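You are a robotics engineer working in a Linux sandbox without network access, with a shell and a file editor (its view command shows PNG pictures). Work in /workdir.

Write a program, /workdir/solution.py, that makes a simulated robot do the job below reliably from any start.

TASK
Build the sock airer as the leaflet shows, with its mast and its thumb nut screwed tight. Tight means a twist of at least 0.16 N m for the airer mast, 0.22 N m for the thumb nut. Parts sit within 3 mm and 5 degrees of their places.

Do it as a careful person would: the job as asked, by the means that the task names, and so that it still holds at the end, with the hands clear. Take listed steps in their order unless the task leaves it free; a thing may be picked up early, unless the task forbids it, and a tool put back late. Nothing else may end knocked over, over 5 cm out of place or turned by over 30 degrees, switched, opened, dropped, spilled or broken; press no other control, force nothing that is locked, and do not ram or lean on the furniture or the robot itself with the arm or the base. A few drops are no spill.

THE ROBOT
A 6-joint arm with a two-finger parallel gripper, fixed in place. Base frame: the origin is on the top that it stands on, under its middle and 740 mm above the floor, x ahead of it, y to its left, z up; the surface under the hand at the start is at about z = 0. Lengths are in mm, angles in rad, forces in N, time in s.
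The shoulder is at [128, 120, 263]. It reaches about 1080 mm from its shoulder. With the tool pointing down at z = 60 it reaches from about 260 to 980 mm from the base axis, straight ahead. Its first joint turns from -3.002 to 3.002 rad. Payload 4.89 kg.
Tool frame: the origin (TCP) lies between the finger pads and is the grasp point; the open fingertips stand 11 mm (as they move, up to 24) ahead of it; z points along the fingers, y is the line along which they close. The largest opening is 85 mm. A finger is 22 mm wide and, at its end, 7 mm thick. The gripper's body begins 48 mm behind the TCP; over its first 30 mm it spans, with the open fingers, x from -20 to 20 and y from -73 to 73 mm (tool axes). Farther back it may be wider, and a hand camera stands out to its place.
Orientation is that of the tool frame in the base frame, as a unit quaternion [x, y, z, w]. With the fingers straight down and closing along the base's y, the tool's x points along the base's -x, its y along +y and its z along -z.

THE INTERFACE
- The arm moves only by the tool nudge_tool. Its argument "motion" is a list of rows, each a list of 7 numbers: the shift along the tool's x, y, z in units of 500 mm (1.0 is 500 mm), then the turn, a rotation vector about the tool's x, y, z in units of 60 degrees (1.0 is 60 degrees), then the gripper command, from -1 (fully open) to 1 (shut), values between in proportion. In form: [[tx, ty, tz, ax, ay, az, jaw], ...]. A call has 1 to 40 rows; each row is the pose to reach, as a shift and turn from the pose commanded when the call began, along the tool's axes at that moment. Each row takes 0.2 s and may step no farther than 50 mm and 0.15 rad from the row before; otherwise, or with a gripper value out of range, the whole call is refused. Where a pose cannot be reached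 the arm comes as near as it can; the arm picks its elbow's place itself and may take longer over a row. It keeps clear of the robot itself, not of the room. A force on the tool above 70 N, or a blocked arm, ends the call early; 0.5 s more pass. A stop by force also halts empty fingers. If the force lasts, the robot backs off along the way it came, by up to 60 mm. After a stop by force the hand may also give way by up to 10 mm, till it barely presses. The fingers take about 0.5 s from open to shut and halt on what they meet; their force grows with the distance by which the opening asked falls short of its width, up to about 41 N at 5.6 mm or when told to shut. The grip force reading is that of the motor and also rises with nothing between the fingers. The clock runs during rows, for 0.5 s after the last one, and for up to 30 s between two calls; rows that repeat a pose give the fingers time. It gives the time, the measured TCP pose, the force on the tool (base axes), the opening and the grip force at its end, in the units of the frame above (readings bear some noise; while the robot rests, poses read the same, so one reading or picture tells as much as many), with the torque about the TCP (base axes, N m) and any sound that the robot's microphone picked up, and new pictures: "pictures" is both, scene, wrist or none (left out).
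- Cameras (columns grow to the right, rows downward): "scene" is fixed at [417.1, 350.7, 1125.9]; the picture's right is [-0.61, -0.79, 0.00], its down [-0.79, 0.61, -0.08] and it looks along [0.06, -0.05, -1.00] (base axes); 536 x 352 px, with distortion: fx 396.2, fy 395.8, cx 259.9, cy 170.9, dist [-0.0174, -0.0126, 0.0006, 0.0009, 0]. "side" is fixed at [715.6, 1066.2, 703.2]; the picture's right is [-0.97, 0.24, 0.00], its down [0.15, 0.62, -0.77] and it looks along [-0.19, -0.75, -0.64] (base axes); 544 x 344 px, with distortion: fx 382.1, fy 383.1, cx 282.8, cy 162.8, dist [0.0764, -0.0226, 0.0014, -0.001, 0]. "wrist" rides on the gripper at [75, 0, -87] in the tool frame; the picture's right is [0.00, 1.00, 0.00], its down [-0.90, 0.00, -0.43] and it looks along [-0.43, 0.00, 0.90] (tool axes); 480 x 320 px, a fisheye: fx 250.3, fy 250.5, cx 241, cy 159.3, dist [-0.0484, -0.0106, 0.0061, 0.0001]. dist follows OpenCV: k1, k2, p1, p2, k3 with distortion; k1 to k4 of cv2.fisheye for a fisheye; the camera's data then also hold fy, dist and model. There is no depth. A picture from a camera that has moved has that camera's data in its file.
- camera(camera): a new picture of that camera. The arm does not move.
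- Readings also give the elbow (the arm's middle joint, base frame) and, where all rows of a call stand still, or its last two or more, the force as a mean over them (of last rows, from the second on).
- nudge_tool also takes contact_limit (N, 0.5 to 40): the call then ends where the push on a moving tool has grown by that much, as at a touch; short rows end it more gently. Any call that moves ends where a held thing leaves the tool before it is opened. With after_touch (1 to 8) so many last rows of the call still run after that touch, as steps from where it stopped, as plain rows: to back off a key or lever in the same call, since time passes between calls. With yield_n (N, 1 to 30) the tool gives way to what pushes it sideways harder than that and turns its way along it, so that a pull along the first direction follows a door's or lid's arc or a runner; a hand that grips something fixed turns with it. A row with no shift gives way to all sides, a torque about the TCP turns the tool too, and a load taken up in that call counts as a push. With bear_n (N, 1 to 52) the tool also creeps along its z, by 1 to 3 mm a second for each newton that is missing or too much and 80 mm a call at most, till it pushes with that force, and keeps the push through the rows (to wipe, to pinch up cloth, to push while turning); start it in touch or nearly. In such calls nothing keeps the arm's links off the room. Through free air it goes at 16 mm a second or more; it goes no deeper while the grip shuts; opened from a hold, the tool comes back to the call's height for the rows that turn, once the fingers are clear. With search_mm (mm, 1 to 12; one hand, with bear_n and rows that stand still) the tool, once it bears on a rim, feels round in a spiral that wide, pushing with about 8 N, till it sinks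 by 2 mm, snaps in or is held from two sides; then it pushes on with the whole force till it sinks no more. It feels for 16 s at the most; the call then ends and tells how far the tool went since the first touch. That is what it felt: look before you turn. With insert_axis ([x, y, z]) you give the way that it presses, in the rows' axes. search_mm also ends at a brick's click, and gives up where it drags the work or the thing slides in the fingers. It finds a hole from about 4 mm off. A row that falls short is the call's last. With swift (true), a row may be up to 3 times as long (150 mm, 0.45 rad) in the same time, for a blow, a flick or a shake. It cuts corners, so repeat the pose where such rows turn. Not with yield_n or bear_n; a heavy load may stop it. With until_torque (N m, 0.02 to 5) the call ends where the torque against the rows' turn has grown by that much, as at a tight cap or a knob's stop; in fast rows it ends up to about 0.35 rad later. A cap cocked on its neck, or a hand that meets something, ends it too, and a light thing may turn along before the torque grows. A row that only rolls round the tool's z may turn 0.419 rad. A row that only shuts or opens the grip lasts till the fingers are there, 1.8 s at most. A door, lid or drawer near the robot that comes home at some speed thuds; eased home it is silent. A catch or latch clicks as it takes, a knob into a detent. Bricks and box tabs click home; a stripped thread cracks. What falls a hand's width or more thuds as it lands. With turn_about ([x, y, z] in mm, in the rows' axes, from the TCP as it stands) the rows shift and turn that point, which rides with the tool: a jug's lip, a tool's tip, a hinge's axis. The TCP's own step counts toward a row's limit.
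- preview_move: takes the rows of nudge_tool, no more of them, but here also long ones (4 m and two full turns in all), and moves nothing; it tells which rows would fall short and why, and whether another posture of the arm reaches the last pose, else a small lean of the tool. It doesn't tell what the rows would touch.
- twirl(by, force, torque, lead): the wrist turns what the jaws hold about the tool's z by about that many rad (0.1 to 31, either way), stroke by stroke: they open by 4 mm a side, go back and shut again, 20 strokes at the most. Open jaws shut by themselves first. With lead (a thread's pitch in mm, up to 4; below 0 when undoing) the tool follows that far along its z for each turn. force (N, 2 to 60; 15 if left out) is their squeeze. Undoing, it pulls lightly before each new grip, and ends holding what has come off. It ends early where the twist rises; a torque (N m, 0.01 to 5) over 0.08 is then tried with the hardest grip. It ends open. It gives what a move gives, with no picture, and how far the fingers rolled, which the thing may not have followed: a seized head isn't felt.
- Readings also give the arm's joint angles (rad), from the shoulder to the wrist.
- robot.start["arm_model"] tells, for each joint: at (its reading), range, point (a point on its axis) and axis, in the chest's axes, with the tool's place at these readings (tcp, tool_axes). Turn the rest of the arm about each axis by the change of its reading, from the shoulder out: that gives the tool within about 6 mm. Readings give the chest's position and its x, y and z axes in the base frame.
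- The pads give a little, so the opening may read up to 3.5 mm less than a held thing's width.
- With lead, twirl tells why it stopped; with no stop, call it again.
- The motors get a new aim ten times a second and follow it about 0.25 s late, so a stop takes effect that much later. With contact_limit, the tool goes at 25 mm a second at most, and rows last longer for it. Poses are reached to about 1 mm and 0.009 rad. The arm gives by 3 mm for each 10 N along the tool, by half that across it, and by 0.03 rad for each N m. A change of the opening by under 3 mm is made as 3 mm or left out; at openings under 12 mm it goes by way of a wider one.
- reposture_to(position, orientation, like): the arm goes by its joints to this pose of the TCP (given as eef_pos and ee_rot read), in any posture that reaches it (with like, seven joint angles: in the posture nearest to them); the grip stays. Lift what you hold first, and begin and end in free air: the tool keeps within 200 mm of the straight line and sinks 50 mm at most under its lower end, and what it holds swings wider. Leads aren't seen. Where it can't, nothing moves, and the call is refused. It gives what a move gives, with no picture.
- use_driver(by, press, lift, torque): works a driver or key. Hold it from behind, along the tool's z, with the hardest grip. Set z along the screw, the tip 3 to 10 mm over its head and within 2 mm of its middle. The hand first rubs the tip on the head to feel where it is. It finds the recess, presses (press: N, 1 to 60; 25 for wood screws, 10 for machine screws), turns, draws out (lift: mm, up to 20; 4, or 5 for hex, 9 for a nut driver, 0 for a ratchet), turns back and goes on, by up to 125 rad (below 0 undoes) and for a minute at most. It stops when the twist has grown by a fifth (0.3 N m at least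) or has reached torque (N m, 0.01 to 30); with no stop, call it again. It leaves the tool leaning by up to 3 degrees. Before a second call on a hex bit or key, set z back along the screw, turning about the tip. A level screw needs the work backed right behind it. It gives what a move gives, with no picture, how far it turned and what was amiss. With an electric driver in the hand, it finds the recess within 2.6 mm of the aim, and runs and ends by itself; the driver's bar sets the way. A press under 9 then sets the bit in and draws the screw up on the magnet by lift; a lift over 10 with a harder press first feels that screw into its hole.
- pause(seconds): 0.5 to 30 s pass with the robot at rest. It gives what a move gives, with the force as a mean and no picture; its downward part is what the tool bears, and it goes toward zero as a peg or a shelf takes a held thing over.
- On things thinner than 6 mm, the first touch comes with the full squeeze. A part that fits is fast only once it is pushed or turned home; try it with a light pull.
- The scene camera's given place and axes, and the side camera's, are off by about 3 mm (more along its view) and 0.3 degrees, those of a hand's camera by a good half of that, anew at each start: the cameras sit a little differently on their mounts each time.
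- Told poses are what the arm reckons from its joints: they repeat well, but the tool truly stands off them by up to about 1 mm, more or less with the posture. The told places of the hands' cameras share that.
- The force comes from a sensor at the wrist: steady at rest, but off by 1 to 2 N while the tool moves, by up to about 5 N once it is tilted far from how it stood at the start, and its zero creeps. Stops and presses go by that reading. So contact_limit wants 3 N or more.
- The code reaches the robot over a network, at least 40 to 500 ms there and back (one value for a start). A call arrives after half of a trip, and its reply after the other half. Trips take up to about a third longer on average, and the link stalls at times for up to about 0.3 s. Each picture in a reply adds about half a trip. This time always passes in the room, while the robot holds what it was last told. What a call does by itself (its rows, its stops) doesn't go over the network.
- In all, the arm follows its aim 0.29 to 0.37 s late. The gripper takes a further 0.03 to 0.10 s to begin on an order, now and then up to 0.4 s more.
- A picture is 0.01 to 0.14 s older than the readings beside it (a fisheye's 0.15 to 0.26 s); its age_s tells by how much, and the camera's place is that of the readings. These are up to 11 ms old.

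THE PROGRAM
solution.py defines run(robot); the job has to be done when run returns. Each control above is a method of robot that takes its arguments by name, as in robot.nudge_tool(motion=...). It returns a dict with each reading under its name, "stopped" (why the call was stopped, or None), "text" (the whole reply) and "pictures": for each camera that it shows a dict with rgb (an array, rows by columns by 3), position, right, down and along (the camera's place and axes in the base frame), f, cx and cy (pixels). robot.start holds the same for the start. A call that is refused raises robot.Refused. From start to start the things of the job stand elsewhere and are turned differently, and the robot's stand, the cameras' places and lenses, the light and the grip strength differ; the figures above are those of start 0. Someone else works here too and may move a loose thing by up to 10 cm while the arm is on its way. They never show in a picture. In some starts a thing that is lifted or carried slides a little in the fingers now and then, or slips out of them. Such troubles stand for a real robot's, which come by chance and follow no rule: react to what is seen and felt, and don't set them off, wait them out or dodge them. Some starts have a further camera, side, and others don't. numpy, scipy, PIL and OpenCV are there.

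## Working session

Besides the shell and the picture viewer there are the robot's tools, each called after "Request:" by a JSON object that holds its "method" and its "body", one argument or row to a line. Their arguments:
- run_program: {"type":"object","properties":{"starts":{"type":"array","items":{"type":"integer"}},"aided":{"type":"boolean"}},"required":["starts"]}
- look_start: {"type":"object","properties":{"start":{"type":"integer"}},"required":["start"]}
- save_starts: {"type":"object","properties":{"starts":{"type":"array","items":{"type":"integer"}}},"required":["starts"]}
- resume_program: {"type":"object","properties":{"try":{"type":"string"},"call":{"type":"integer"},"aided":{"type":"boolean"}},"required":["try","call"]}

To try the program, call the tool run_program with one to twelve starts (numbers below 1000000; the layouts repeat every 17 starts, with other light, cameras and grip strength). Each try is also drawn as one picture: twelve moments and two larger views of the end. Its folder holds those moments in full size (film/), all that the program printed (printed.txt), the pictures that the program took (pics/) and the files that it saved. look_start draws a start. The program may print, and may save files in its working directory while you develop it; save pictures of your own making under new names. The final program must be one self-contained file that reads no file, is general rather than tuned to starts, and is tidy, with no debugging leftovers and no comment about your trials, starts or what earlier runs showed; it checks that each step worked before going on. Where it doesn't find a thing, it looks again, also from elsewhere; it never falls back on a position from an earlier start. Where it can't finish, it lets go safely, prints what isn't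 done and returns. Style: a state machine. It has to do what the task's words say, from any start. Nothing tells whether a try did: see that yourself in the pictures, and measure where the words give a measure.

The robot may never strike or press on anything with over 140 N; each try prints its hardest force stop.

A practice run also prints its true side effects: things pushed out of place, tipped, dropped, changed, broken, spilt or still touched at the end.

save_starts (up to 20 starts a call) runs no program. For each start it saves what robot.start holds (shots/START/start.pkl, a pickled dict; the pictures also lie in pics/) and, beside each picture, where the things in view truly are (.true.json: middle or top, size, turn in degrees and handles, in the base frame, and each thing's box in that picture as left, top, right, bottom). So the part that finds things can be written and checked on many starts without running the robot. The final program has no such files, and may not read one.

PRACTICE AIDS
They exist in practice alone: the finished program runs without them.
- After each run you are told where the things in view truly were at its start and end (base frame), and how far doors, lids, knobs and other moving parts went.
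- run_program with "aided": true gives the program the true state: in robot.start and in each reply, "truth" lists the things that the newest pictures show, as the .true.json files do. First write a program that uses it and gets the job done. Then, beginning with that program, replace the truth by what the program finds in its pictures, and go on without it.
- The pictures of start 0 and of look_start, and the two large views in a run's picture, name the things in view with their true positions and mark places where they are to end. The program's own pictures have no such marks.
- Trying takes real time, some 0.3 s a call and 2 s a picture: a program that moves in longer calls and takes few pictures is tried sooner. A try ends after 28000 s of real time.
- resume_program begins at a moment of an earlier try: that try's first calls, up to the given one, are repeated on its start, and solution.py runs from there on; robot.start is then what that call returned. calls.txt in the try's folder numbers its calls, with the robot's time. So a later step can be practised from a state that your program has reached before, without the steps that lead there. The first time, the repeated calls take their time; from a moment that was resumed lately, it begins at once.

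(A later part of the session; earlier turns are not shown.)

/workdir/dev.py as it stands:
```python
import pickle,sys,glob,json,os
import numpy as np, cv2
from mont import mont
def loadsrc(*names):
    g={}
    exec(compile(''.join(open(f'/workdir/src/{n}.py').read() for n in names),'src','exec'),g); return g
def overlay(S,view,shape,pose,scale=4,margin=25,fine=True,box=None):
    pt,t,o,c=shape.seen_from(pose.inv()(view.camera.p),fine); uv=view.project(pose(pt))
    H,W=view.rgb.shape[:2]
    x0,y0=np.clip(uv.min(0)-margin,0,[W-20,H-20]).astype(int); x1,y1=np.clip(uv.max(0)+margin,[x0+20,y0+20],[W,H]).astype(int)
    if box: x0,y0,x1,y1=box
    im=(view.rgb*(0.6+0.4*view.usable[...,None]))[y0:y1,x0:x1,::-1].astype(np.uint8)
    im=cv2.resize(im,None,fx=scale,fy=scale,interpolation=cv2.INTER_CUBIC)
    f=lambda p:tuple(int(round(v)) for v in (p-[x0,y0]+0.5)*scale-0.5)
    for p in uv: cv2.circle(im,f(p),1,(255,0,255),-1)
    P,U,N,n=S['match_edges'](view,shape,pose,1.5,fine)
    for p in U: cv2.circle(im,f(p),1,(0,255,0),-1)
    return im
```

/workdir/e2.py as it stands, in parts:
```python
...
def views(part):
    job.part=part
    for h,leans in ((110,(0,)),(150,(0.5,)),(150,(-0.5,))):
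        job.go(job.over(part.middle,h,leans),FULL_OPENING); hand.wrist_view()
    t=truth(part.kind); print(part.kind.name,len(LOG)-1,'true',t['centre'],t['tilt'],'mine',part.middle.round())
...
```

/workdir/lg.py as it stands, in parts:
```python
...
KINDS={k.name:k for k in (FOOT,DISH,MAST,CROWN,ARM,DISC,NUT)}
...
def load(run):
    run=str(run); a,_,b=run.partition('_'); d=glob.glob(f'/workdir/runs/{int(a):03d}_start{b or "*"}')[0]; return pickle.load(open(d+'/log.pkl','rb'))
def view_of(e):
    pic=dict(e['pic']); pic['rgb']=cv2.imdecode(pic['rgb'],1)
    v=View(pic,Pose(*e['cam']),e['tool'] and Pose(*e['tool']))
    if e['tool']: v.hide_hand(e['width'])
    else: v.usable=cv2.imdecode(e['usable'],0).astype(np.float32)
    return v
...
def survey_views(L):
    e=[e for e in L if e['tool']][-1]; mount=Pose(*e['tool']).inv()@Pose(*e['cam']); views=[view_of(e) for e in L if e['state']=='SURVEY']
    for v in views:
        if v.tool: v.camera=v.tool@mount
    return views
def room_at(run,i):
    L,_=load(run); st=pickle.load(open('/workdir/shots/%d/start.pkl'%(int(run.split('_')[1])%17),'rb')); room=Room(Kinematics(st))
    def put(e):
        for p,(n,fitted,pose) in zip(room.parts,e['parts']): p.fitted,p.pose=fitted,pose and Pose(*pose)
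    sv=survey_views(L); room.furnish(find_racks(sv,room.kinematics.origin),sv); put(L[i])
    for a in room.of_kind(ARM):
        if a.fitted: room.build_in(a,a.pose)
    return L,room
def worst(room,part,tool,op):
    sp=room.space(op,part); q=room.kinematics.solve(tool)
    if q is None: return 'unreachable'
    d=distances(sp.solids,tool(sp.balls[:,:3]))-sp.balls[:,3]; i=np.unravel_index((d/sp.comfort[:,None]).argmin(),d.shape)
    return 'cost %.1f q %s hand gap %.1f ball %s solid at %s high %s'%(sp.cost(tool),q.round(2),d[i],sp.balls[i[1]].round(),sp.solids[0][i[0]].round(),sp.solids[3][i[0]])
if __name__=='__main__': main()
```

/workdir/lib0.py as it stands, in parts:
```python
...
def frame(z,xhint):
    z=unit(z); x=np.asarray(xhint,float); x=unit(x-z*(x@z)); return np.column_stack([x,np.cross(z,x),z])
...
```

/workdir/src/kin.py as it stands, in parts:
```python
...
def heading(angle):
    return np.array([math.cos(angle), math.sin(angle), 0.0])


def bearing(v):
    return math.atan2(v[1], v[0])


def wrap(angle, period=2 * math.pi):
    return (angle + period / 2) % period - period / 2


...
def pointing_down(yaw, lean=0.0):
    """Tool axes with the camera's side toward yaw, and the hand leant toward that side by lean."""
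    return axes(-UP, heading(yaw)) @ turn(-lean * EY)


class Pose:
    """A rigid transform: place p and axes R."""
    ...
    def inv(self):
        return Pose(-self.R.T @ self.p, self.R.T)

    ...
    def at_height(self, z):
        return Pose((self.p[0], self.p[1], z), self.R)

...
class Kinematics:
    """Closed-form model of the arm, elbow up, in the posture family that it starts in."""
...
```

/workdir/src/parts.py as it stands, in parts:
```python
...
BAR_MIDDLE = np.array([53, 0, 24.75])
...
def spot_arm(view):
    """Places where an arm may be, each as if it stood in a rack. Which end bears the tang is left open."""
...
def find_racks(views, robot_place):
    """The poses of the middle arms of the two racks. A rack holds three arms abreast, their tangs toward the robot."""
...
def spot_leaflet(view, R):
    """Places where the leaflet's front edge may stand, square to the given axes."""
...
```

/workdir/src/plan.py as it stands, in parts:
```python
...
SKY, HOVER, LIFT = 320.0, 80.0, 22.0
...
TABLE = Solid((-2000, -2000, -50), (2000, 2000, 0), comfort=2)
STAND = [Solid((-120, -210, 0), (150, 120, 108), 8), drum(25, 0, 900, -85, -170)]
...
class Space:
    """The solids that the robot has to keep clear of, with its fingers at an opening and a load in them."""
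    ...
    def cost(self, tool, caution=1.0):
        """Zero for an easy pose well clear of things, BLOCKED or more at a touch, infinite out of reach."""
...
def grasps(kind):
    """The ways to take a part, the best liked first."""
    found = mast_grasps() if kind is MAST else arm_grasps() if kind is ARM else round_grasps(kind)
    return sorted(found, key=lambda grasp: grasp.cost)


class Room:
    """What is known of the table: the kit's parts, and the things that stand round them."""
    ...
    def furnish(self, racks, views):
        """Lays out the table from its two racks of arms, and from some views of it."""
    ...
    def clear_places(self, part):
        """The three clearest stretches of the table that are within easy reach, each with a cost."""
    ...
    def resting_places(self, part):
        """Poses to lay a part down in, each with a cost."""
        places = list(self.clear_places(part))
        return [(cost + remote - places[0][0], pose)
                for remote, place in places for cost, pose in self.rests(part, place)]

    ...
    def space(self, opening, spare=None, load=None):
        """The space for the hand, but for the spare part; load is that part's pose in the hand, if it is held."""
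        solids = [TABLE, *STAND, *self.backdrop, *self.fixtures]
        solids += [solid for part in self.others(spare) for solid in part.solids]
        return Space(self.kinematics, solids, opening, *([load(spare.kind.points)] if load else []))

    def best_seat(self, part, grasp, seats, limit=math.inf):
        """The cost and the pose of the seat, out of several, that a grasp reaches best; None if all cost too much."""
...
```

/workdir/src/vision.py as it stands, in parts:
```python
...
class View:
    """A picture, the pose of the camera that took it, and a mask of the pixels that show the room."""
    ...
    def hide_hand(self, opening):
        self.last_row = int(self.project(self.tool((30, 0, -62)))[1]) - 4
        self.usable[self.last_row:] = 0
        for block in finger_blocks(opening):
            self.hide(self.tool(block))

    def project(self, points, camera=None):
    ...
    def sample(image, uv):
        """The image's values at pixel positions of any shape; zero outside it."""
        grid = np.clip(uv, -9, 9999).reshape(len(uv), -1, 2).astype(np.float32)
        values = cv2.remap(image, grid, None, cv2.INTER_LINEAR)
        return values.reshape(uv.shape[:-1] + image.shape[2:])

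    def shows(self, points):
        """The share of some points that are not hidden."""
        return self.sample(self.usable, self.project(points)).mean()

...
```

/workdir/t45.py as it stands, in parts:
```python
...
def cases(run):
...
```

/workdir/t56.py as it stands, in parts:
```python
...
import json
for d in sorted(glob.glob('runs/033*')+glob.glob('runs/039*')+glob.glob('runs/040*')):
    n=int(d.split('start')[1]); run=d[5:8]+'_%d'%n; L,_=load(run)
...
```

```bash
cd /workdir; cat > t60.py <<'E'
from lg import *
import time
run,i,kind=sys.argv[1],int(sys.argv[2]),sys.argv[3]; L,room=room_at(run,i)
part=[a for a in room.parts if a.kind.name==kind and not a.fitted][0]
print(part.middle,part.pose.R[:,2],room.frame.inv()(part.middle),'reach',np.hypot(*(part.middle-room.kinematics.origin)[:2]))
seats=room.resting_places(part)
print([ (round(c,1),p.round()) for c,p in room.clear_places(part)])
rows=[]
for g in grasps(part.kind):
    tool=part.pose@g.pose
    if tool.R[2,2]>-0.4: continue
    sp=room.space(g.opening,part); shut=room.space(part.kind.width,part)
    a=3*max(-tool.R[2,0]-0.4,0); b=sp.cost(tool); c=shut.cost(tool)
    if b+c>60: continue
    s=room.best_seat(part,g,seats)
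    rows.append((g.cost+a+b+c+s[0],g.cost,a,b,c,s[0],s[1] and s[1].R[2,2].round(1),g.pose.p.round(),tool.R[:,2],tool.R[2,0]))
for r in sorted(rows,key=lambda r:r[0])[:25]: print('%.1f g%.1f cam%.1f open%.1f shut%.1f seat%.1f'%r[:6],*r[6:])
E
python3 t60.py 41_0 186 nut
```

```text
[503.54 536.94  17.2 ] [ 0.77 -0.64  0.  ] [-159.93 -340.9    17.2 ] reach 696.5690949015569
[(np.float64(0.0), array([504., 536.,   0.])), (np.float64(0.0), array([419., 452.,   0.])), (np.float64(0.0), array([348., 381.,   0.]))]
11.0 g3.0 cam0.0 open0.0 shut0.0 seat8.0 0.0 [ 0. 15. 10.] [-0.17 -0.2  -0.97] 7.565986439790715e-18
11.0 g3.0 cam0.0 open0.0 shut0.0 seat8.0 0.0 [-4. 14. 10.] [-0. -0. -1.] 0.0
11.0 g3.0 cam0.0 open0.0 shut0.0 seat8.0 0.0 [-8. 13. 10.] [ 0.17  0.2  -0.97] 7.565986439790715e-18
11.0 g3.0 cam0.0 open0.0 shut0.0 seat8.0 0.0 [ 0. 15. 10.] [-0.17 -0.2  -0.97] -7.565986439790715e-18
11.0 g3.0 cam0.0 open0.0 shut0.0 seat8.0 0.0 [-4. 14. 10.] [ 0.  0. -1.] 0.0
11.0 g3.0 cam0.0 open0.0 shut0.0 seat8.0 0.0 [-7. 13. 10.] [ 0.17  0.2  -0.97] -7.56598643979069e-18
11.0 g3.0 cam0.0 open0.0 shut0.0 seat8.0 0.0 [-4. 14. -4.] [ 0.54 -0.45 -0.71] 0.7071067811865477
11.9 g3.0 cam0.9 open0.0 shut0.0 seat8.0 0.0 [-4. 14. -4.] [ 0.54 -0.45 -0.71] -0.7071067811865477
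15.7 g3.0 cam0.0 open3.9 shut0.8 seat8.0 0.0 [ 0. 14. -4.] [ 0.43 -0.59 -0.68] 0.6830127018922194
15.7 g3.0 cam0.0 open3.9 shut0.8 seat8.0 0.0 [-7. 12. -4.] [ 0.66 -0.31 -0.68] 0.6830127018922194
16.5 g3.0 cam0.8 open3.9 shut0.8 seat8.0 0.0 [-7. 12. -4.] [ 0.66 -0.31 -0.68] -0.6830127018922194
16.5 g3.0 cam0.8 open3.9 shut0.8 seat8.0 0.0 [ 0. 14. -4.] [ 0.43 -0.59 -0.68] -0.6830127018922194
```

```bash
cd /workdir; cat > t61.py <<'E'
from lg import *
run,i,kind=sys.argv[1],int(sys.argv[2]),sys.argv[3]; L,room=room_at(run,i)
part=[a for a in room.parts if a.kind.name==kind and not a.fitted][0]
print(room.foot.pose.p, room.kinematics.origin)
for g in grasps(part.kind):
    tool=part.pose@g.pose
    if -0.72<tool.R[2,2]<-0.69: print(g.pose.p.round(),tool.R[:,2],tool.R[2,0].round(1),worst(room,part,tool,g.opening))
E
python3 t61.py 41_0 186 nut; python3 t60.py 41_1 -1 nut;  python3 t60.py 41_6 -1 nut; awk '/DROP nut/{f=1} f' runs/041_start6/log.txt | grep -v "fit nut" | cut -c1-200 | head -50
```

```text
[573.81 161.09   0.  ] [ 59.8   0.  262.8]
[-4. 14. 24.] [-0.54  0.45 -0.71] -0.7 cost 100.5 q [ 0.43  0.92  1.43  1.95  0.88 -2.17] hand gap 8.5 ball [ 11. -32.  21.   0.] solid at [0. 0. 0.] high [2000. 2000.    0.]
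[-4. 14. 24.] [-0.54  0.45 -0.71] 0.7 cost 100.5 q [0.43 0.92 1.43 1.95 0.88 0.98] hand gap 8.5 ball [-11. -25.  21.   0.] solid at [0. 0. 0.] high [2000. 2000.    0.]
[ 8. 13. 10.] [-0.45 -0.54 -0.71] 0.0 cost 50.2 q [ 0.73  1.35  0.45  1.02  1.68 -1.68] hand gap -10.2 ball [-11. -32.  21.   0.] solid at [0. 0. 0.] high [2000. 2000.    0.]
[-13.   8.  10.] [ 0.45  0.54 -0.71] 0.0 cost 100.0 q [ 0.62  0.94  1.99  3.7   1.39 -1.76] hand gap -10.2 ball [-11.  32.  21.   0.] solid at [0. 0. 0.] high [2000. 2000.    0.]
[ 8. 13. 10.] [-0.45 -0.54 -0.71] -0.0 cost 50.2 q [0.73 1.35 0.45 1.02 1.68 1.46] hand gap -10.2 ball [-11.  32.  21.   0.] solid at [0. 0. 0.] high [2000. 2000.    0.]
[-13.   7.  10.] [ 0.45  0.54 -0.71] -0.0 cost 100.0 q [0.62 0.94 1.99 3.7  1.39 1.38] hand gap -10.2 ball [-11. -32.  21.   0.] solid at [0. 0. 0.] high [2000. 2000.    0.]
[-4. 14. -4.] [ 0.54 -0.45 -0.71] 0.7 cost 0.0 q [ 0.95  0.97  1.45  2.35  2.35 -1.47] hand gap 8.5 ball [-11. -25.  21.   0.] solid at [0. 0. 0.] high [2000. 2000.    0.]
[-4. 14. -4.] [ 0.54 -0.45 -0.71] -0.7 cost 0.0 q [0.95 0.97 1.45 2.35 2.35 1.67] hand gap 8.5 ball [ 11. -25.  21.   0.] solid at [0. 0. 0.] high [2000. 2000.    0.]
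  DROP nut at r 123 z 273 arms 6 view 150 -> r 300 z 17 tilt 90 frame [-123.   79.]
  TROUBLE Slipped('test')
    #565 nudge_tool [433.2, -327.9, 274.5] F [-0.5, -0.2, -1.3] w 58.8 |  // heard: thud 
    grip [ 0.  0. 27.] [ 0.  0. -1.] seat [ 494.98 -277.6   175.86]
RECOVER nut call 568 t 1126
SEEK nut call 570 t 1128
    view 150 scene_view call 571 tcp [ 433.2 -328.   320.3]
    view 151 wrist_view call 573 tcp [ 418.8 -235.8  320.1]
    view 152 wrist_view call 576 tcp [ 419.7 -236.   320.5]
    view 153 wrist_view call 578 tcp [ 662.  -395.1  319.7]
    view 154 wrist_view call 581 tcp [ 661.9 -395.3  319.9]
    view 155 scene_view call 582 tcp [ 661.9 -395.3  319.9]
    view 156 wrist_view call 584 tcp [ 732.3 -428.9  149.9]
LOOK nut call 584 t 1151
    view 157 wrist_view call 586 tcp [ 732.2 -433.8  149.9]
GRASP nut call 586 t 1154
  TROUBLE Trouble('there is no room to take it')
RECOVER nut call 586 t 1154
CHOOSE nut call 588 t 1156
LOOK nut call 588 t 1156
    view 158 wrist_view call 590 tcp [ 732.2 -433.9  150. ]
GRASP nut call 590 t 1159
  TROUBLE Trouble('there is no room to take it')
RECOVER nut call 590 t 1159
CHOOSE nut call 592 t 1161
LOOK nut call 592 t 1161
    view 159 wrist_view call 594 tcp [ 731.9 -433.9  150. ]
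GRASP nut call 594 t 1163
  TROUBLE Trouble('there is no room to take it')
RECOVER nut call 594 t 1164
CHOOSE nut call 596 t 1166
LOOK nut call 596 t 1166
    view 160 wrist_view call 598 tcp [ 732.4 -434.9  149.9]
GRASP nut call 598 t 1168
  TROUBLE Trouble('there is no room to take it')
RECOVER nut call 598 t 1168
CHOOSE nut call 600 t 1170
LOOK nut call 600 t 1170
    view 161 wrist_view call 602 tcp [ 731.5 -434.4  149.8]
GRASP nut call 602 t 1173
  TROUBLE Trouble('there is no room to take it')
RECOVER nut call 602 t 1173
CHOOSE nut call 604 t 1175
LOOK nut call 604 t 1175
    view 162 wrist_view call 606 tcp [ 731.9 -433.9  149.6]
GRASP nut call 606 t 1178
  TROUBLE Trouble('there is no room to take it')
RECOVER nut call 606 t 1178
CHOOSE nut call 608 t 1180
LOOK nut call 608 t 1180Traceback (most recent call last):
  File "/workdir/t60.py", line 5, in <module>
    print(part.middle,part.pose.R[:,2],room.frame.inv()(part.middle),'reach',np.hypot(*(part.middle-room.kinematics.origin)[:2]))
          ^^^^^^^^^^^
  File "src", line 912, in middle
TypeError: 'NoneType' object is not callable
Traceback (most recent call last):
  File "/workdir/t60.py", line 5, in <module>
    print(part.middle,part.pose.R[:,2],room.frame.inv()(part.middle),'reach',np.hypot(*(part.middle-room.kinematics.origin)[:2]))
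          ^^^^^^^^^^^
  File "src", line 912, in middle
TypeError: 'NoneType' object is not callable
```

```bash
cd /workdir; awk '/DROP mast/{f=1} f' runs/041_start3/log.txt | cut -c1-170 | head -70; grep -n "DROP nut" runs/041_start1/log.txt | head -1;  awk '/DROP nut/{f=1} f' runs/041_start1/log.txt | grep -E "TROUBLE|grip|^[A-Z]" | cut -c1-150 | head -30
```

```text
  DROP mast at r 111 z 121 arms 0 view 59 -> r 137 z 16 tilt 92 frame [78. 12.]
  TROUBLE Slipped('test')
    #153 nudge_tool [482.4, 127.4, 122.7] F [1.7, -0.4, -0.7] w 43.5 |  // heard: thud 
    grip [13.16  0.   79.79] [-0.94  0.   -0.34] seat [578.27 168.35  14.  ]
RECOVER mast call 156 t 305
SEEK mast call 158 t 307
    view 59 scene_view call 159 tcp [482.3 127.7 202.9]
    view 60 wrist_view call 161 tcp [453.1 173.8 319.8]
    view 61 wrist_view call 164 tcp [453.3 174.4 320.3]
    view 62 wrist_view call 166 tcp [718.5 291.8 319.7]
    view 63 wrist_view call 169 tcp [718.4 292.  319.8]
    view 64 scene_view call 170 tcp [718.4 292.  319.8]
    view 65 wrist_view call 172 tcp [419.2   4.2 150.2]
      fit mast 0.25 70 moved [-13.41   8.88   5.22] [-2.6  3.1 -8.4] at [344.9 -27.8  25.2]
      fit mast 0.27 75 moved [-1.95 -1.05  0.23] [ 0.1 -0.1  0.8] at [342.9 -28.9  28.2]
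    view 66 wrist_view call 174 tcp [ 432.8 -220.3  150.7]
      fit mast 0.07 18 moved [-1.41  1.48 -0.87] [ 0.  -0.4 -6.5] at [ 423.3 -341.4   19.1]
      fit mast 0.06 16 moved [-0.26  0.83 -0.02] [-0.  -0.  -0.3] at [ 423.1 -340.6   20. ]
    view 67 wrist_view call 176 tcp [ 273.6 -123.2  149.6]
      fit mast 0.03 9 moved [ -9.93 -14.26  -0.04] [ 0.5 -0.3  7. ] at [211.7  -2.8  20. ]
      fit mast 0.04 11 moved [ 1.16 -2.   -0.24] [-0.   0.  -0.4] at [212.8  -4.8  27.8]
    view 68 wrist_view call 178 tcp [267.  -76.3 149.4]
      fit mast 0.06 16 moved [-2.82 -1.39  1.15] [-0.4 -0.1 -1.3] at [229.9 -91.8  29.2]
      fit mast 0.05 13 moved [-2.15 -0.16  0.  ] [-0.   0.  -0.4] at [227.7 -92.   20. ]
  TROUBLE Trouble('the mast is nowhere to be seen')
RECOVER mast call 178 t 337
SEEK mast call 180 t 339
    view 69 scene_view call 181 tcp [267.2 -76.2 230. ]
    view 70 wrist_view call 183 tcp [320.6 341.6 319.4]
    view 71 wrist_view call 186 tcp [322.  341.8 320.3]
    view 72 wrist_view call 188 tcp [497.2 572.4 320.6]
    view 73 wrist_view call 191 tcp [497.5 571.6 320.2]
    view 74 scene_view call 192 tcp [497.5 571.6 320.2]
    view 75 wrist_view call 194 tcp [237.  11. 149.]
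      fit mast 0.13 37 moved [ -5.66 -12.09   3.83] [-2.6 -1.  -0.2] at [181.9 -70.1  23.8]
      fit mast 0.12 33 moved [-0.89 -2.27  0.09] [-0.1 -0.   0.3] at [181.  -72.4  20.1]
  TROUBLE Trouble('the mast is nowhere to be seen')
RECOVER mast call 194 t 363
SEEK mast call 196 t 365
    view 76 scene_view call 197 tcp [236.8  11.3 228.9]
    view 77 wrist_view call 199 tcp [488.2 -36.7 320.7]
    view 78 wrist_view call 202 tcp [489.2 -35.6 319.8]
    view 79 scene_view call 203 tcp [489.2 -35.6 319.8]
    view 80 wrist_view call 205 tcp [411.   -1.4 150.4]
      fit mast 0.26 67 moved [-0.12  2.6  -1.86] [-0.  -0.  -0.6] at [351.  -41.8  18.1]
      fit mast 0.25 74 moved [-0.84  4.17 -0.19] [-0.3  0.1 -2. ] at [350.2 -37.6  27.8]
      fit mast 0.27 72 moved [-4.26  3.84 -3.39] [ 0.8 -1.6 -4.2] at [348.  -34.8  16.6]
      fit mast 0.27 74 moved [ 2.01 -2.41 -0.07] [-0.   0.3  0.9] at [350.  -37.2  27.9]
      fit mast 0.18 49 moved [ 2.72  0.47 -0.83] [ 0.  -0.4  2.7] at [406.5 -85.8  19.2]
      fit mast 0.20 52 moved [ 0.64 -0.96 -0.08] [-0.1 -0.8  0.8] at [407.1 -86.8  27.9]
    view 81 wrist_view call 207 tcp [474.7 -30.4 150. ]
      fit mast 0.14 38 moved [2.97 1.07 3.03] [ 0.5  2.6 -3.5] at [406.9 -81.9  23. ]
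      fit mast 0.15 40 moved [ 1.69  0.63 -0.15] [-0.1  0.1 -1.6] at [408.6 -81.3  27.9]
    view 82 wrist_view call 209 tcp [441.  -37.3 149.7]
      fit mast 0.22 62 moved [ 3.3   5.42 -6.01] [ 0.6 -2.6 -0.7] at [ 372.5 -122.5   14. ]
      fit mast 0.13 35 moved [ 3.54  5.37 -0.49] [-0.1  0.  -1.3] at [ 376.  -117.1   27.5]
      fit mast 0.30 70 moved [-8.24 -4.35  5.93] [-2.   2.7 -1.9] at [339.2 -44.4  25.9]
      fit mast 0.28 68 moved [-1.65 -6.07  0.48] [-0.1  0.4  1.5] at [337.5 -50.4  28.5]
      fit mast 0.21 57 moved [ 3.48  7.67 -6.86] [ 0.7 -2.8 -2.4] at [ 372.2 -122.6   13.1]
      fit mast 0.16 43 moved [ 3.84  5.26 -0.53] [-0.2  0.1 -1.5] at [ 376.1 -117.4   27.5]
  TROUBLE Trouble('the mast is nowhere to be seen')
RECOVER mast call 209 t 383
SEEK mast call 211 t 385
    view 83 scene_view call 212 tcp [440.9 -37.2 230.7]
    view 84 wrist_view call 215 tcp [453.  174.6 319.7]
    view 85 wrist_view call 218 tcp [453.2 174.6 319.9]
    view 86 wrist_view call 220 tcp [718.9 291.  319.9]
    view 87 wrist_view call 223 tcp [718.4 291.9 320.3]
    view 88 scene_view call 224 tcp [718.4 291.9 320.3]
    view 89 wrist_view call 226 tcp [ 430.3 -222.3  149.6]
536:  DROP nut at r 93 z 320 arms 6 view 150 -> r 102 z 13 tilt 180 frame [  92. -108.]
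  TROUBLE Slipped('test')
    grip [-1.91 -1.91 28.56] [ 0.12  0.12 -0.98] seat [ 392.71 -534.59  176.54]
RECOVER nut call 557 t 1054
SEEK nut call 559 t 1056
LOOK nut call 574 t 1083
GRASP nut call 576 t 1086
    grip [-12.25   7.07  -3.84] [ 0.61 -0.35  0.71] open 50 cost 3.0 w 33.3 aside True rough False
SET_ASIDE nut call 582 t 1097
CHOOSE nut call 586 t 1113
LOOK nut call 586 t 1113
GRASP nut call 588 t 1116
    grip [-12.99   7.5   10.3 ] [ 0.87 -0.5  -0.  ] open 50 cost 3.0 w 33.6 aside True rough False
SET_ASIDE nut call 594 t 1125
CHOOSE nut call 598 t 1134
LOOK nut call 598 t 1134
GRASP nut call 600 t 1136
    grip [-12.99   7.5   10.3 ] [ 0.87 -0.5  -0.  ] open 50 cost 3.0 w 33.6 aside True rough False
SET_ASIDE nut call 606 t 1145
CHOOSE nut call 610 t 1153
LOOK nut call 610 t 1153
GRASP nut call 612 t 1156
    grip [-12.99   7.5   10.3 ] [ 0.87 -0.5  -0.  ] open 50 cost 3.0 w 33.6 aside True rough False
SET_ASIDE nut call 618 t 1165
CHOOSE nut call 622 t 1173
LOOK nut call 622 t 1173
GRASP nut call 624 t 1175
    grip [-12.99   7.5   10.3 ] [ 0.87 -0.5  -0.  ] open 50 cost 3.0 w 33.6 aside True rough False
SET_ASIDE nut call 630 t 1184
CHOOSE nut call 634 t 1192
LOOK nut call 634 t 1192
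```

```bash
cd /workdir; python3 lg.py 41_3 59 60 61 64
```

```text
(no output)
```

View /workdir/v/a.png

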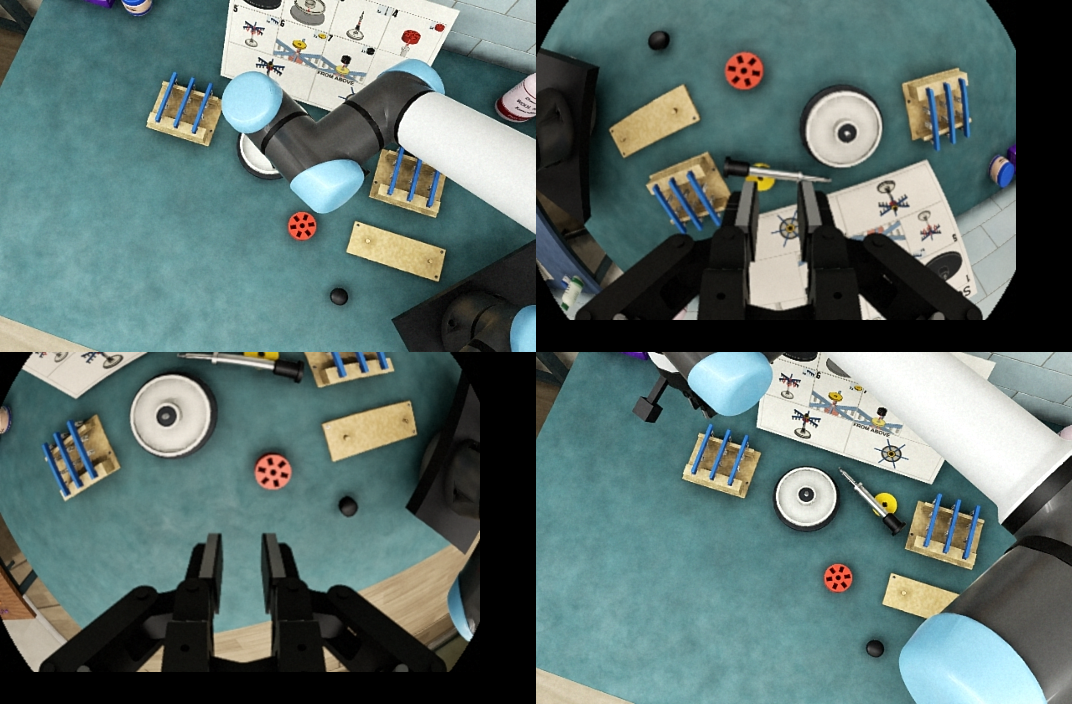

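```bash
cd /workdir; python3 t59.py 41_6 160 nut; python3 t59.py 41_6 135 disc;  python3 lg.py 41_6 157 135
```

```text
[ -13.47 -262.4     4.24] [  66.99 -152.57    0.  ] [ 0. 80.  0.] [ 516.48 -413.78  263.  ] [-1. -0.  0.]
2 [('hand [112.   4.  32.]', 412), ('link [112.   4.  32.]', 46), ('unreach', 20)]
9.7 50.0 0.4 1.4 [ 4.  4. 26.] [-0.18 -0.18 -0.97] 74 cost 9.7 q [-0.41  0.66  1.91  2.47  1.81  1.96] hand gap 2.7 ball [ -36.    0. -116.   24.] solid at [ 522. -251.  176.] high [112.   4.  32.]
9.7 50.0 0.4 2.0 [ 4.  4. 26.] [-0.18 -0.18 -0.97] 64 cost 9.7 q [-0.41  0.66  1.91  2.47  1.81  1.96] hand gap 2.7 ball [ -36.    0. -116.   24.] solid at [ 522. -251.  176.] high [112.   4.  32.]Traceback (most recent call last):
  File "/workdir/t59.py", line 22, in <module>
    print(room.frame.inv()(part.middle),room.frame.inv()(room.foot.pose.p),room.frame.inv()(room.backdrop[-1].pose.p),room.frame.inv()(room.kinematics.origin),room.frame.R.T@part.pose.R[:,0])
                           ^^^^^^^^^^^
  File "src", line 912, in middle
TypeError: 'NoneType' object is not callable
```

View /workdir/v/a.png

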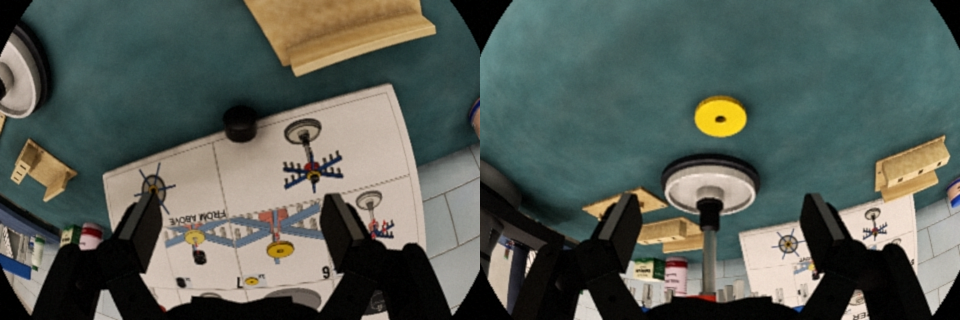

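```bash
cd /workdir; cat > t62.py <<'E'
from lg import *
import os
for d in sorted(glob.glob('runs/039*')+glob.glob('runs/04[01]*')):
    run=d.split('/')[1].replace('_start','_'); L,_=load(run); st=pickle.load(open('/workdir/shots/%d/start.pkl'%(int(run.split('_')[1])%17),'rb')); room=Room(Kinematics(st))
    sv=survey_views(L); room.furnish(find_racks(sv,room.kinematics.origin),sv)
    sp=[(round(float(s),2),i,room.frame.inv()(p.p)[:2].round()) for i,v in enumerate(sv) for s,p in spot_leaflet(v,room.frame.R)]
    print(run,int(run.split('_')[1])%17,room.frame.inv()(room.backdrop[-1].pose.p)[:2].round(),room.backdrop[-1].high[0],sorted(sp,key=lambda x:-x[0])[:3])
E
python3 t62.py
```

```text
039_51 0 [-30.  94.] 215 [(0.96, 0, array([-29.,  92.])), (0.96, 5, array([-29.,  92.])), (0.58, 1, array([-29.,  93.]))]
039_52 1 [-49.  99.] 215 [(0.77, 5, array([-67.,  96.])), (0.76, 0, array([-67.,  96.])), (0.47, 0, array([  44., -347.]))]
039_53 2 [ 1. 98.] 215 [(0.97, 0, array([ 2., 96.])), (0.78, 1, array([-45., 105.])), (0.71, 4, array([  3., 103.]))]
039_54 3 [ -8. 103.] 215 [(0.96, 0, array([-5., 99.])), (0.96, 5, array([-5., 99.])), (0.62, 4, array([81., 94.]))]
039_55 4 [ 52. 111.] 215 [(0.98, 0, array([ 51., 107.])), (0.74, 1, array([-47., 109.])), (0.6, 4, array([ 54., 103.]))]
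039_56 5 [ 18. 103.] 215 [(0.96, 0, array([ 22., 100.])), (0.64, 1, array([-40.,  99.])), (0.48, 0, array([-366.,  332.]))]
039_57 6 [ 0. 80.] 280 [(0.64, 0, array([-20.,  94.])), (0.64, 1, array([-20.,  92.])), (0.62, 2, array([-57.,  91.]))]
039_58 7 [-15.  82.] 215 [(0.97, 0, array([-16.,  82.])), (0.95, 1, array([-48.,  87.])), (0.94, 3, array([-34.,  87.]))]
039_59 8 [ 46. 105.] 215 [(0.98, 0, array([47., 99.])), (0.98, 5, array([47., 99.])), (0.62, 4, array([ 78., 105.]))]
039_60 9 [ 7. 76.] 215 [(0.92, 0, array([ 7., 73.])), (0.89, 4, array([15., 77.])), (0.67, 1, array([-3., 76.]))]
039_61 10 [ 39. 103.] 215 [(0.84, 0, array([ 32., 102.])), (0.4, 0, array([-418.,  334.])), (0.35, 1, array([-313.,  340.]))]
039_63 12 [-15. 122.] 215 [(0.99, 0, array([-15., 122.])), (0.59, 1, array([-14., 119.])), (0.58, 1, array([-177.,  121.]))]
040_52 1 [-49.  98.] 215 [(0.76, 0, array([-66.,  96.])), (0.76, 5, array([-66.,  96.])), (0.47, 0, array([  45., -347.]))]
040_56 5 [ 18. 103.] 215 [(0.96, 0, array([ 22., 100.])), (0.64, 1, array([-39., 100.])), (0.48, 0, array([-366.,  332.]))]
040_62 11 [  6. 105.] 215 [(0.93, 0, array([  9., 102.])), (0.55, 1, array([-4., 92.])), (0.44, 3, array([-216.,  -75.]))]
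040_64 13 [-70. 122.] 215 [(0.98, 0, array([-77., 119.])), (0.88, 3, array([-68., 117.])), (0.78, 2, array([ 34., 122.]))]
040_65 14 [-0. 80.] 280 [(0.7, 0, array([-13., 101.])), (0.58, 1, array([-51., 104.])), (0.48, 0, array([-439.,  340.]))]
040_66 15 [-65. 110.] 215 [(0.98, 0, array([-62., 109.])), (0.85, 4, array([-56., 102.])), (0.69, 1, array([-74., 104.]))]
040_67 16 [ 38. 111.] 215 [(0.81, 0, array([ 17., 107.])), (0.7, 4, array([ 30., 106.])), (0.62, 4, array([135., 109.]))]
040_68 0 [-21.  96.] 215 [(0.97, 0, array([-26.,  94.])), (0.97, 5, array([-26.,  94.])), (0.6, 1, array([-31.,  91.]))]
040_69 1 [-43.  99.] 215 [(0.83, 0, array([-52.,  97.])), (0.76, 5, array([-52.,  97.])), (0.54, 2, array([ 46., 108.]))]
040_70 2 [ -1. 113.] 215 [(0.98, 0, array([ -2., 110.])), (0.76, 1, array([-45., 105.])), (0.69, 4, array([  6., 101.]))]
040_71 3 [-7. 98.] 215 [(0.89, 4, array([ 8., 94.])), (0.74, 1, array([-32.,  98.])), (0.64, 0, array([-9., 88.]))]
040_72 4 [ 48. 114.] 215 [(0.99, 0, array([ 50., 111.])), (0.65, 1, array([-45., 109.])), (0.54, 0, array([206., 107.]))]
041_0 0 [-29. 104.] 215 [(0.98, 0, array([-31., 103.])), (0.51, 1, array([-28.,  91.])), (0.37, 1, array([-241.,   94.]))]
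041_1 1 [-40. 101.] 215 [(0.78, 0, array([-54., 100.])), (0.78, 6, array([-54., 100.])), (0.69, 8, array([ 40., 100.]))]
041_2 2 [ -5. 104.] 215 [(0.97, 0, array([ -5., 104.])), (0.74, 1, array([-44., 107.])), (0.57, 4, array([  6., 102.]))]
041_3 3 [-11. 100.] 215 [(0.99, 41, array([-11.,  98.])), (0.99, 47, array([-11.,  98.])), (0.98, 36, array([-11.,  98.]))]
041_4 4 [ 48. 114.] 215 [(0.98, 0, array([ 53., 111.])), (0.6, 1, array([-48., 109.])), (0.58, 0, array([-411.,  343.]))]
041_5 5 [ 19. 102.] 215 [(0.98, 35, array([ 17., 101.])), (0.96, 24, array([ 17., 101.])), (0.96, 30, array([ 17., 101.]))]
041_6 6 [ 0. 80.] 280 [(0.67, 0, array([-10.,  96.])), (0.66, 1, array([-41.,  91.])), (0.6, 2, array([-101.,   93.]))]
041_7 7 [-18.  97.] 215 [(0.95, 0, array([-14.,  95.])), (0.87, 4, array([-21.,  88.])), (0.73, 1, array([-32.,  86.]))]
```

```bash
cd /workdir; for s in 1 3 5; do echo == $s; awk '/^CHOOSE/{exit} 1' runs/041_start$s/log.txt | grep -E "TROUBLE|^[A-Z]|Error|File" | cut -c1-150 | head -24; done
```

```text
== 1
SURVEY foot call 0 t 0
  TROUBLE Trouble('the racks of arms were not found')
RECOVER foot call 14 t 19
SURVEY foot call 16 t 20
CALIBRATE foot call 29 t 46
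== 3
SURVEY foot call 0 t 0
  TROUBLE Trouble('the racks of arms were not found')
RECOVER foot call 13 t 18
SURVEY foot call 15 t 19
  TROUBLE Trouble('the racks of arms were not found')
RECOVER foot call 28 t 37
SURVEY foot call 30 t 39
  TROUBLE Trouble('the racks of arms were not found')
RECOVER foot call 43 t 57
SURVEY foot call 45 t 59
  TROUBLE Trouble('the racks of arms were not found')
RECOVER foot call 58 t 76
SURVEY foot call 60 t 78
  TROUBLE Trouble('the racks of arms were not found')
RECOVER foot call 73 t 97
SURVEY foot call 75 t 99
  TROUBLE Trouble('the racks of arms were not found')
RECOVER foot call 88 t 117
SURVEY foot call 90 t 120
  TROUBLE Trouble('the racks of arms were not found')
RECOVER foot call 103 t 139
SURVEY foot call 105 t 141
CALIBRATE foot call 118 t 191
== 5
SURVEY foot call 0 t 0
  TROUBLE Trouble('the racks of arms were not found')
RECOVER foot call 13 t 18
SURVEY foot call 15 t 20
  TROUBLE Trouble('the racks of arms were not found')
RECOVER foot call 28 t 36
SURVEY foot call 30 t 38
  TROUBLE Trouble('the racks of arms were not found')
RECOVER foot call 43 t 54
SURVEY foot call 45 t 55
  TROUBLE Trouble('the racks of arms were not found')
RECOVER foot call 58 t 73
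SURVEY foot call 60 t 75
  TROUBLE Trouble('the racks of arms were not found')
RECOVER foot call 73 t 91
SURVEY foot call 75 t 93
CALIBRATE foot call 88 t 132
```

```bash
cd /workdir; cat t52.py | head -30; cat > t63.py <<'E'
from lg import *
run=sys.argv[1]; L,room=room_at(run,-1)
sv=[view_of(e) for e in L if e['state']=='SURVEY'][:int(sys.argv[2])]
print(len(find_racks(sv,room.kinematics.origin)))
for i,v in enumerate(sv):
    print(i,'wrist' if v.tool else 'scene',[(round(s,2),tuple(room.frame.inv()(p(BAR_MIDDLE))[:2].round().astype(int).tolist())) for s,p in spot_arm(v)])
E
python3 t63.py 41_3 6; python3 t63.py 41_5 6; python3 t63.py 41_1 6
```

```text
from lg import *
import json,time
for d in sorted(glob.glob('runs/033*')+glob.glob('runs/039*')+glob.glob('runs/040*')):
    n=int(d.split('start')[1]); run=d[5:8]+'_%d'%n
    L,_=load(run); st=pickle.load(open('/workdir/shots/%d/start.pkl'%(n%17),'rb')); room=Room(Kinematics(st))
    T={}
    for f in glob.glob('shots/%d/pics/*.true.json'%(n%17)):
        for t in json.load(open(f))['things']:
            if t['name']=='airer arm': T[tuple(np.round(t['centre'],-1))]=t
    T=list(T.values())
    def err():
        out=[]
        for a in room.of_kind(ARM):
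            m=a.pose((53,0,11)); t=min(T,key=lambda t:np.linalg.norm(m-t['centre'])); dd=(m-t['centre'])@a.pose.R
            out.append((abs(dd[0]),abs(dd[1]),abs(np.degrees(wrap(bearing(a.pose.R[:,0])-np.radians(t['yaw']))))))
        return np.max(out,0).round(1)
    raw=[view_of(e) for e in L if e['state']=='SURVEY']; room.furnish(find_racks(raw,room.kinematics.origin),raw); e0=err()
    views=survey_views(L)
    t0=time.time(); room.furnish(find_racks(views,room.kinematics.origin),views); print(run,e0,err(),'%.1f s'%(time.time()-t0), 'board',room.frame.inv()(room.fixtures[6].pose.p).round()[:2] if len(room.fixtures)>6 else None, room.frame.inv()(room.backdrop[-1].pose.p).round()[:2])
1
0 scene [(np.float64(0.97), (-222, 2)), (np.float64(0.97), (-264, 2)), (np.float64(0.99), (-305, 0))]
1 wrist [(np.float64(0.44), (301, -17)), (np.float64(0.29), (258, -23)), (np.float64(0.96), (-218, -3)), (np.float64(0.96), (-260, -3)), (np.float64(0.96), (-302, -4))]
2 wrist [(np.float64(0.98), (-218, 1)), (np.float64(0.98), (-260, 1)), (np.float64(0.98), (-303, 1))]
3 wrist [(np.float64(0.98), (-219, 1)), (np.float64(0.98), (-260, 1)), (np.float64(0.98), (-302, 0))]
4 wrist [(np.float64(0.99), (-219, -1)), (np.float64(0.99), (-261, -2)), (np.float64(0.99), (-303, -2))]
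5 scene [(np.float64(0.46), (-221, -15))]
1
0 scene [(np.float64(0.95), (-222, -3)), (np.float64(0.91), (-264, -2)), (np.float64(0.95), (-305, -3))]
1 wrist [(np.float64(0.92), (-218, -2)), (np.float64(0.99), (-260, -2)), (np.float64(0.96), (-303, -1))]
2 wrist [(np.float64(0.99), (-217, -3)), (np.float64(0.98), (-258, -2)), (np.float64(0.98), (-301, -3))]
3 wrist [(np.float64(0.98), (-219, -3)), (np.float64(0.98), (-260, -3)), (np.float64(0.95), (-301, -3))]
4 wrist [(np.float64(0.98), (254, 1)), (np.float64(0.98), (212, 1)), (np.float64(0.96), (-221, -2)), (np.float64(0.96), (-262, -2)), (np.float64(0.99), (-304, -1))]
5 scene [(np.float64(0.32), (-609, 159))]
1
0 scene [(np.float64(0.94), (303, 5)), (np.float64(0.94), (261, 5)), (np.float64(0.94), (220, 5)), (np.float64(0.6), (-216, 15)), (np.float64(0.62), (-675, -575))]
1 wrist [(np.float64(0.97), (255, 1)), (np.float64(0.97), (214, 1))]
2 wrist [(np.float64(0.92), (305, -3)), (np.float64(0.92), (262, -3)), (np.float64(0.92), (221, -3)), (np.float64(0.97), (-214, -5))]
3 wrist [(np.float64(0.97), (304, -2)), (np.float64(0.97), (263, -2)), (np.float64(0.98), (221, -3)), (np.float64(0.97), (-212, 0)), (np.float64(0.97), (-254, 0)), (np.float64(0.67), (-515, 149))]
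4 wrist [(np.float64(0.98), (299, 1)), (np.float64(0.98), (257, 1)), (np.float64(0.97), (215, 2))]
5 scene [(np.float64(0.94), (303, 5)), (np.float64(0.94), (261, 5)), (np.float64(0.77), (220, -1)), (np.float64(0.38), (-396, -500)), (np.float64(0.73), (-666, -573))]
```

```bash
cd /workdir; cat > t64.py <<'E'
from lg import *
import os
if not os.path.exists('v/cases.pkl'):
    C=[]
    for d in sorted(glob.glob('runs/033*')+glob.glob('runs/039*')+glob.glob('runs/04[01]*')):
        run=d.split('/')[1].replace('_start','_'); L,_=load(run); k=[i for i,e in enumerate(L) if e['state']=='CALIBRATE'][-1]+1
        L,room=room_at(run,k); w=[e for e in L if e['tool']][0]
        C.append(dict(run=run,scene=L[0]['cam'],pic=w['pic'],tool=w['tool'],cam=w['cam'],frame=(room.frame.p,room.frame.R),parts=L[k]['parts']))
    pickle.dump(C,open('v/cases.pkl','wb'))
C=pickle.load(open('v/cases.pkl','rb'))
def evaluate(design,verbose=False):
    res=[]
    for c in C:
        st=pickle.load(open('/workdir/shots/%d/start.pkl'%(int(c['run'].split('_')[1])%17),'rb')); K=Kinematics(st); sp=Space(K,[TABLE,*STAND],20)
        cam=Pose(*c['scene']); way=bearing(cam.p-cam.R[:,2]*cam.p[2]/cam.R[2,2]-K.origin); mount=Pose(*c['tool']).inv()@Pose(*c['cam'])
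        pic=dict(c['pic']); pic['rgb']=np.zeros(cv2.imdecode(pic['rgb'],1).shape); views=[]
        for pose in design(K.origin,way):
            if sp.cost(pose,3)<2: v=View(pic,pose@mount,pose); v.hide_hand(20); views.append(v)
        F=Pose(*c['frame']); x,y=np.meshgrid(np.arange(-400,401,20),np.arange(-380,101,20)); G=F(np.stack([x,y,0*x+20],-1))
        cover=np.max([v.sample(v.usable,v.project(G))*(np.linalg.norm(G-v.camera.p,axis=-1)<600) for v in views],0)
        cnt={}
        for n,f,p in c['parts']:
            if p: cnt.setdefault(n,[]).append(sum(v.shows(Pose(*p)(KINDS[n].points))>0.97 and np.linalg.norm(p[0]-v.camera.p)<600 for v in views))
        res.append((len(views),cover.mean(),*[min(v) for v in cnt.values()]))
        if verbose: print(c['run'],np.round(res[-1],2),F.inv()(K.origin).round()[:2],'%.2f'%wrap(way-bearing(F.R[:,1])))
    res=np.array(res); print('mean',res.mean(0).round(2),'min',res.min(0).round(2),'zeros',(res[:,2:]==0).sum(0))
def design(spots):
    return lambda o,way:[Pose(o+r*heading(way)+s*off*heading(way+math.pi/2),pointing_down(way+s*math.pi/2,lean)).at_height(SKY) for r,s,off,lean in spots]
if __name__=='__main__':
    evaluate(design([(430,1,0,0),(430,-1,0,0),(720,-1,0,0),(720,1,0,0)]),True)
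    for off in (60,120,180):
        for lean in (0,-0.2):
            print(off,lean,end=' '); evaluate(design([(430,1,off,lean),(430,-1,off,lean),(720,-1,off,lean),(720,1,off,lean)]))
E
python3 t64.py
```

```text
033_18 [4.   0.87 1.   4.   1.   2.   0.   4.   4.  ] [-525. -360.] -1.25
033_23 [4.   0.83 4.   1.   2.   4.   1.   1.   0.  ] [ 514. -418.] 1.00
033_26 [4.   0.84 4.   0.   0.   0.   0.   2.   0.  ] [ 467. -366.] 1.06
033_34 [4.   0.82 4.   0.   0.   1.   0.   2.   2.  ] [ 534. -270.] 1.18
033_36 [4.   0.87 2.   2.   4.   0.   0.   1.   4.  ] [ 532. -324.] 1.25
033_39 [4.   0.83 1.   4.   2.   0.   0.   4.   0.  ] [ 483. -373.] 1.05
033_42 [4.   0.91 1.   0.   4.   3.   0.   4.   3.  ] [ 434. -270.] 1.29
033_44 [4.   0.86 4.   0.   4.   2.   0.   4.   1.  ] [ 515. -417.] 1.08
033_46 [4.   0.88 2.   0.   0.   4.   0.   2.   0.  ] [ 532. -273.] 1.27
033_47 [4.   0.75 4.   0.   0.   4.   0.   1.   0.  ] [-524. -358.] -0.97
033_49 [4.  0.9 4.  1.  1.  2.  0.  4.  2. ] [ 432. -274.] 1.23
033_50 [4.   0.85 2.   0.   2.   3.   0.   4.   2.  ] [ 483. -273.] 1.19
039_51 [4.  0.9 1.  2.  2.  2.  0.  3.  2. ] [ 534. -270.] 1.34
039_52 [4.   0.83 0.   4.   2.   2.   0.   4.   4.  ] [-527. -358.] -1.34
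039_53 [4.   0.86 4.   1.   4.   0.   1.   2.   4.  ] [ 533. -323.] 1.16
039_54 [4.   0.91 1.   1.   3.   4.   0.   2.   2.  ] [ 434. -271.] 1.31
039_55 [4.   0.84 4.   0.   0.   0.   1.   3.   1.  ] [ 536. -369.] 1.07
039_56 [4.   0.85 2.   4.   1.   0.   0.   4.   0.  ] [ 484. -373.] 1.08
039_57 [4.  0.8 4.  0.  1.  4.  1.  2.  0. ] [ 511. -421.] 0.93
039_58 [4.  0.8 1.  0.  0.  1.  0.  4.  4. ] [ 533. -274.] 1.14
039_59 [4.  0.9 1.  0.  4.  1.  0.  4.  4. ] [ 433. -274.] 1.35
039_60 [4.   0.83 4.   0.   0.   0.   0.   2.   0.  ] [ 464. -367.] 1.04
039_61 [4.   0.83 1.   0.   4.   2.   0.   3.   0.  ] [ 516. -414.] 1.22
039_63 [4.   0.89 2.   0.   0.   4.   0.   1.   0.  ] [ 532. -273.] 1.30
040_52 [4.   0.83 0.   4.   2.   2.   0.   4.   4.  ] [-526. -359.] -1.34
040_56 [4.   0.85 2.   4.   1.   0.   0.   4.   0.  ] [ 484. -373.] 1.08
040_62 [4.   0.88 4.   2.   1.   3.   0.   4.   2.  ] [ 483. -324.] 1.26
040_64 [4.   0.77 4.   0.   0.   4.   0.   1.   0.  ] [-527. -357.] -0.99
040_65 [4.   0.87 2.   1.   3.   0.   0.   4.   0.  ] [ 533. -372.] 1.15
040_66 [4.  0.9 4.  1.  1.  2.  0.  4.  2. ] [ 434. -272.] 1.23
040_67 [4.   0.87 4.   0.   2.   4.   0.   4.   2.  ] [ 486. -270.] 1.23
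040_68 [4.   0.91 1.   2.   2.   2.   0.   3.   2.  ] [ 532. -274.] 1.34
040_69 [4.   0.87 4.   3.   0.   2.   0.   2.   4.  ] [-526. -355.] -1.18
040_70 [4.   0.86 4.   1.   4.   0.   0.   1.   4.  ] [ 531. -326.] 1.16
040_71 [4.   0.86 4.   0.   3.   4.   0.   2.   2.  ] [ 433. -272.] 1.16
040_72 [4.   0.85 4.   0.   0.   0.   1.   4.   1.  ] [ 533. -373.] 1.10
041_0 [4.   0.89 0.   4.   4.   2.   0.   3.   2.  ] [ 533. -274.] 1.40
041_1 [4.   0.87 4.   2.   0.   2.   0.   2.   4.  ] [-525. -357.] -1.16
041_2 [4.   0.86 4.   1.   4.   0.   0.   1.   4.  ] [ 534. -320.] 1.17
041_3 [4.   0.88 4.   0.   3.   4.   0.   2.   2.  ] [ 434. -273.] 1.21
041_4 [4.   0.87 2.   0.   0.   0.   0.   4.   1.  ] [ 533. -372.] 1.15
041_5 [4.   0.87 4.   2.   1.   1.   0.   4.   0.  ] [ 483. -372.] 1.20
041_6 [4.   0.83 4.   1.   2.   4.   1.   1.   0.  ] [ 516. -414.] 1.00
041_7 [4.   0.86 3.   0.   0.   2.   0.   4.   4.  ] [ 532. -274.] 1.24
mean [4.   0.86 2.73 1.18 1.68 1.89 0.14 2.84 1.8 ] min [4.   0.75 0.   0.   0.   0.   0.   1.   0.  ] zeros [ 3 21 14 13 38  0 15]
60 0 mean [4.   0.87 2.73 1.34 1.75 1.8  0.2  2.73 1.75] min [4.   0.78 0.   0.   0.   0.   0.   0.   0.  ] zeros [ 3 23 14 12 37  1 15]
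60 -0.2 mean [4.   0.95 1.84 1.59 1.7  1.77 1.11 2.48 1.64] min [4.   0.85 0.   0.   0.   0.   0.   1.   0.  ] zeros [1 5 5 3 7 0 5]
120 0 mean [3.95 0.94 2.   1.55 1.64 1.82 1.05 2.27 1.48] min [3.   0.84 1.   0.   0.   0.   0.   1.   0.  ] zeros [0 7 6 3 8 0 6]
120 -0.2 mean [4.   0.99 1.14 1.66 1.39 1.64 1.11 1.64 1.32] min [4.   0.92 0.   0.   0.   1.   0.   0.   0.  ] zeros [9 2 5 0 4 1 2]
180 0 mean [3.93 0.98 1.3  1.73 1.36 1.68 0.8  1.68 1.36] min [3.   0.91 0.   0.   0.   1.   0.   0.   0.  ] zeros [ 5  3  6  0 12  3  2]
180 -0.2 mean [3.95 0.95 0.43 1.48 1.14 1.3  0.57 1.11 1.16] min [3.  0.9 0.  0.  0.  0.  0.  0.  0. ] zeros [27  3  8  4 19 12  5]
```

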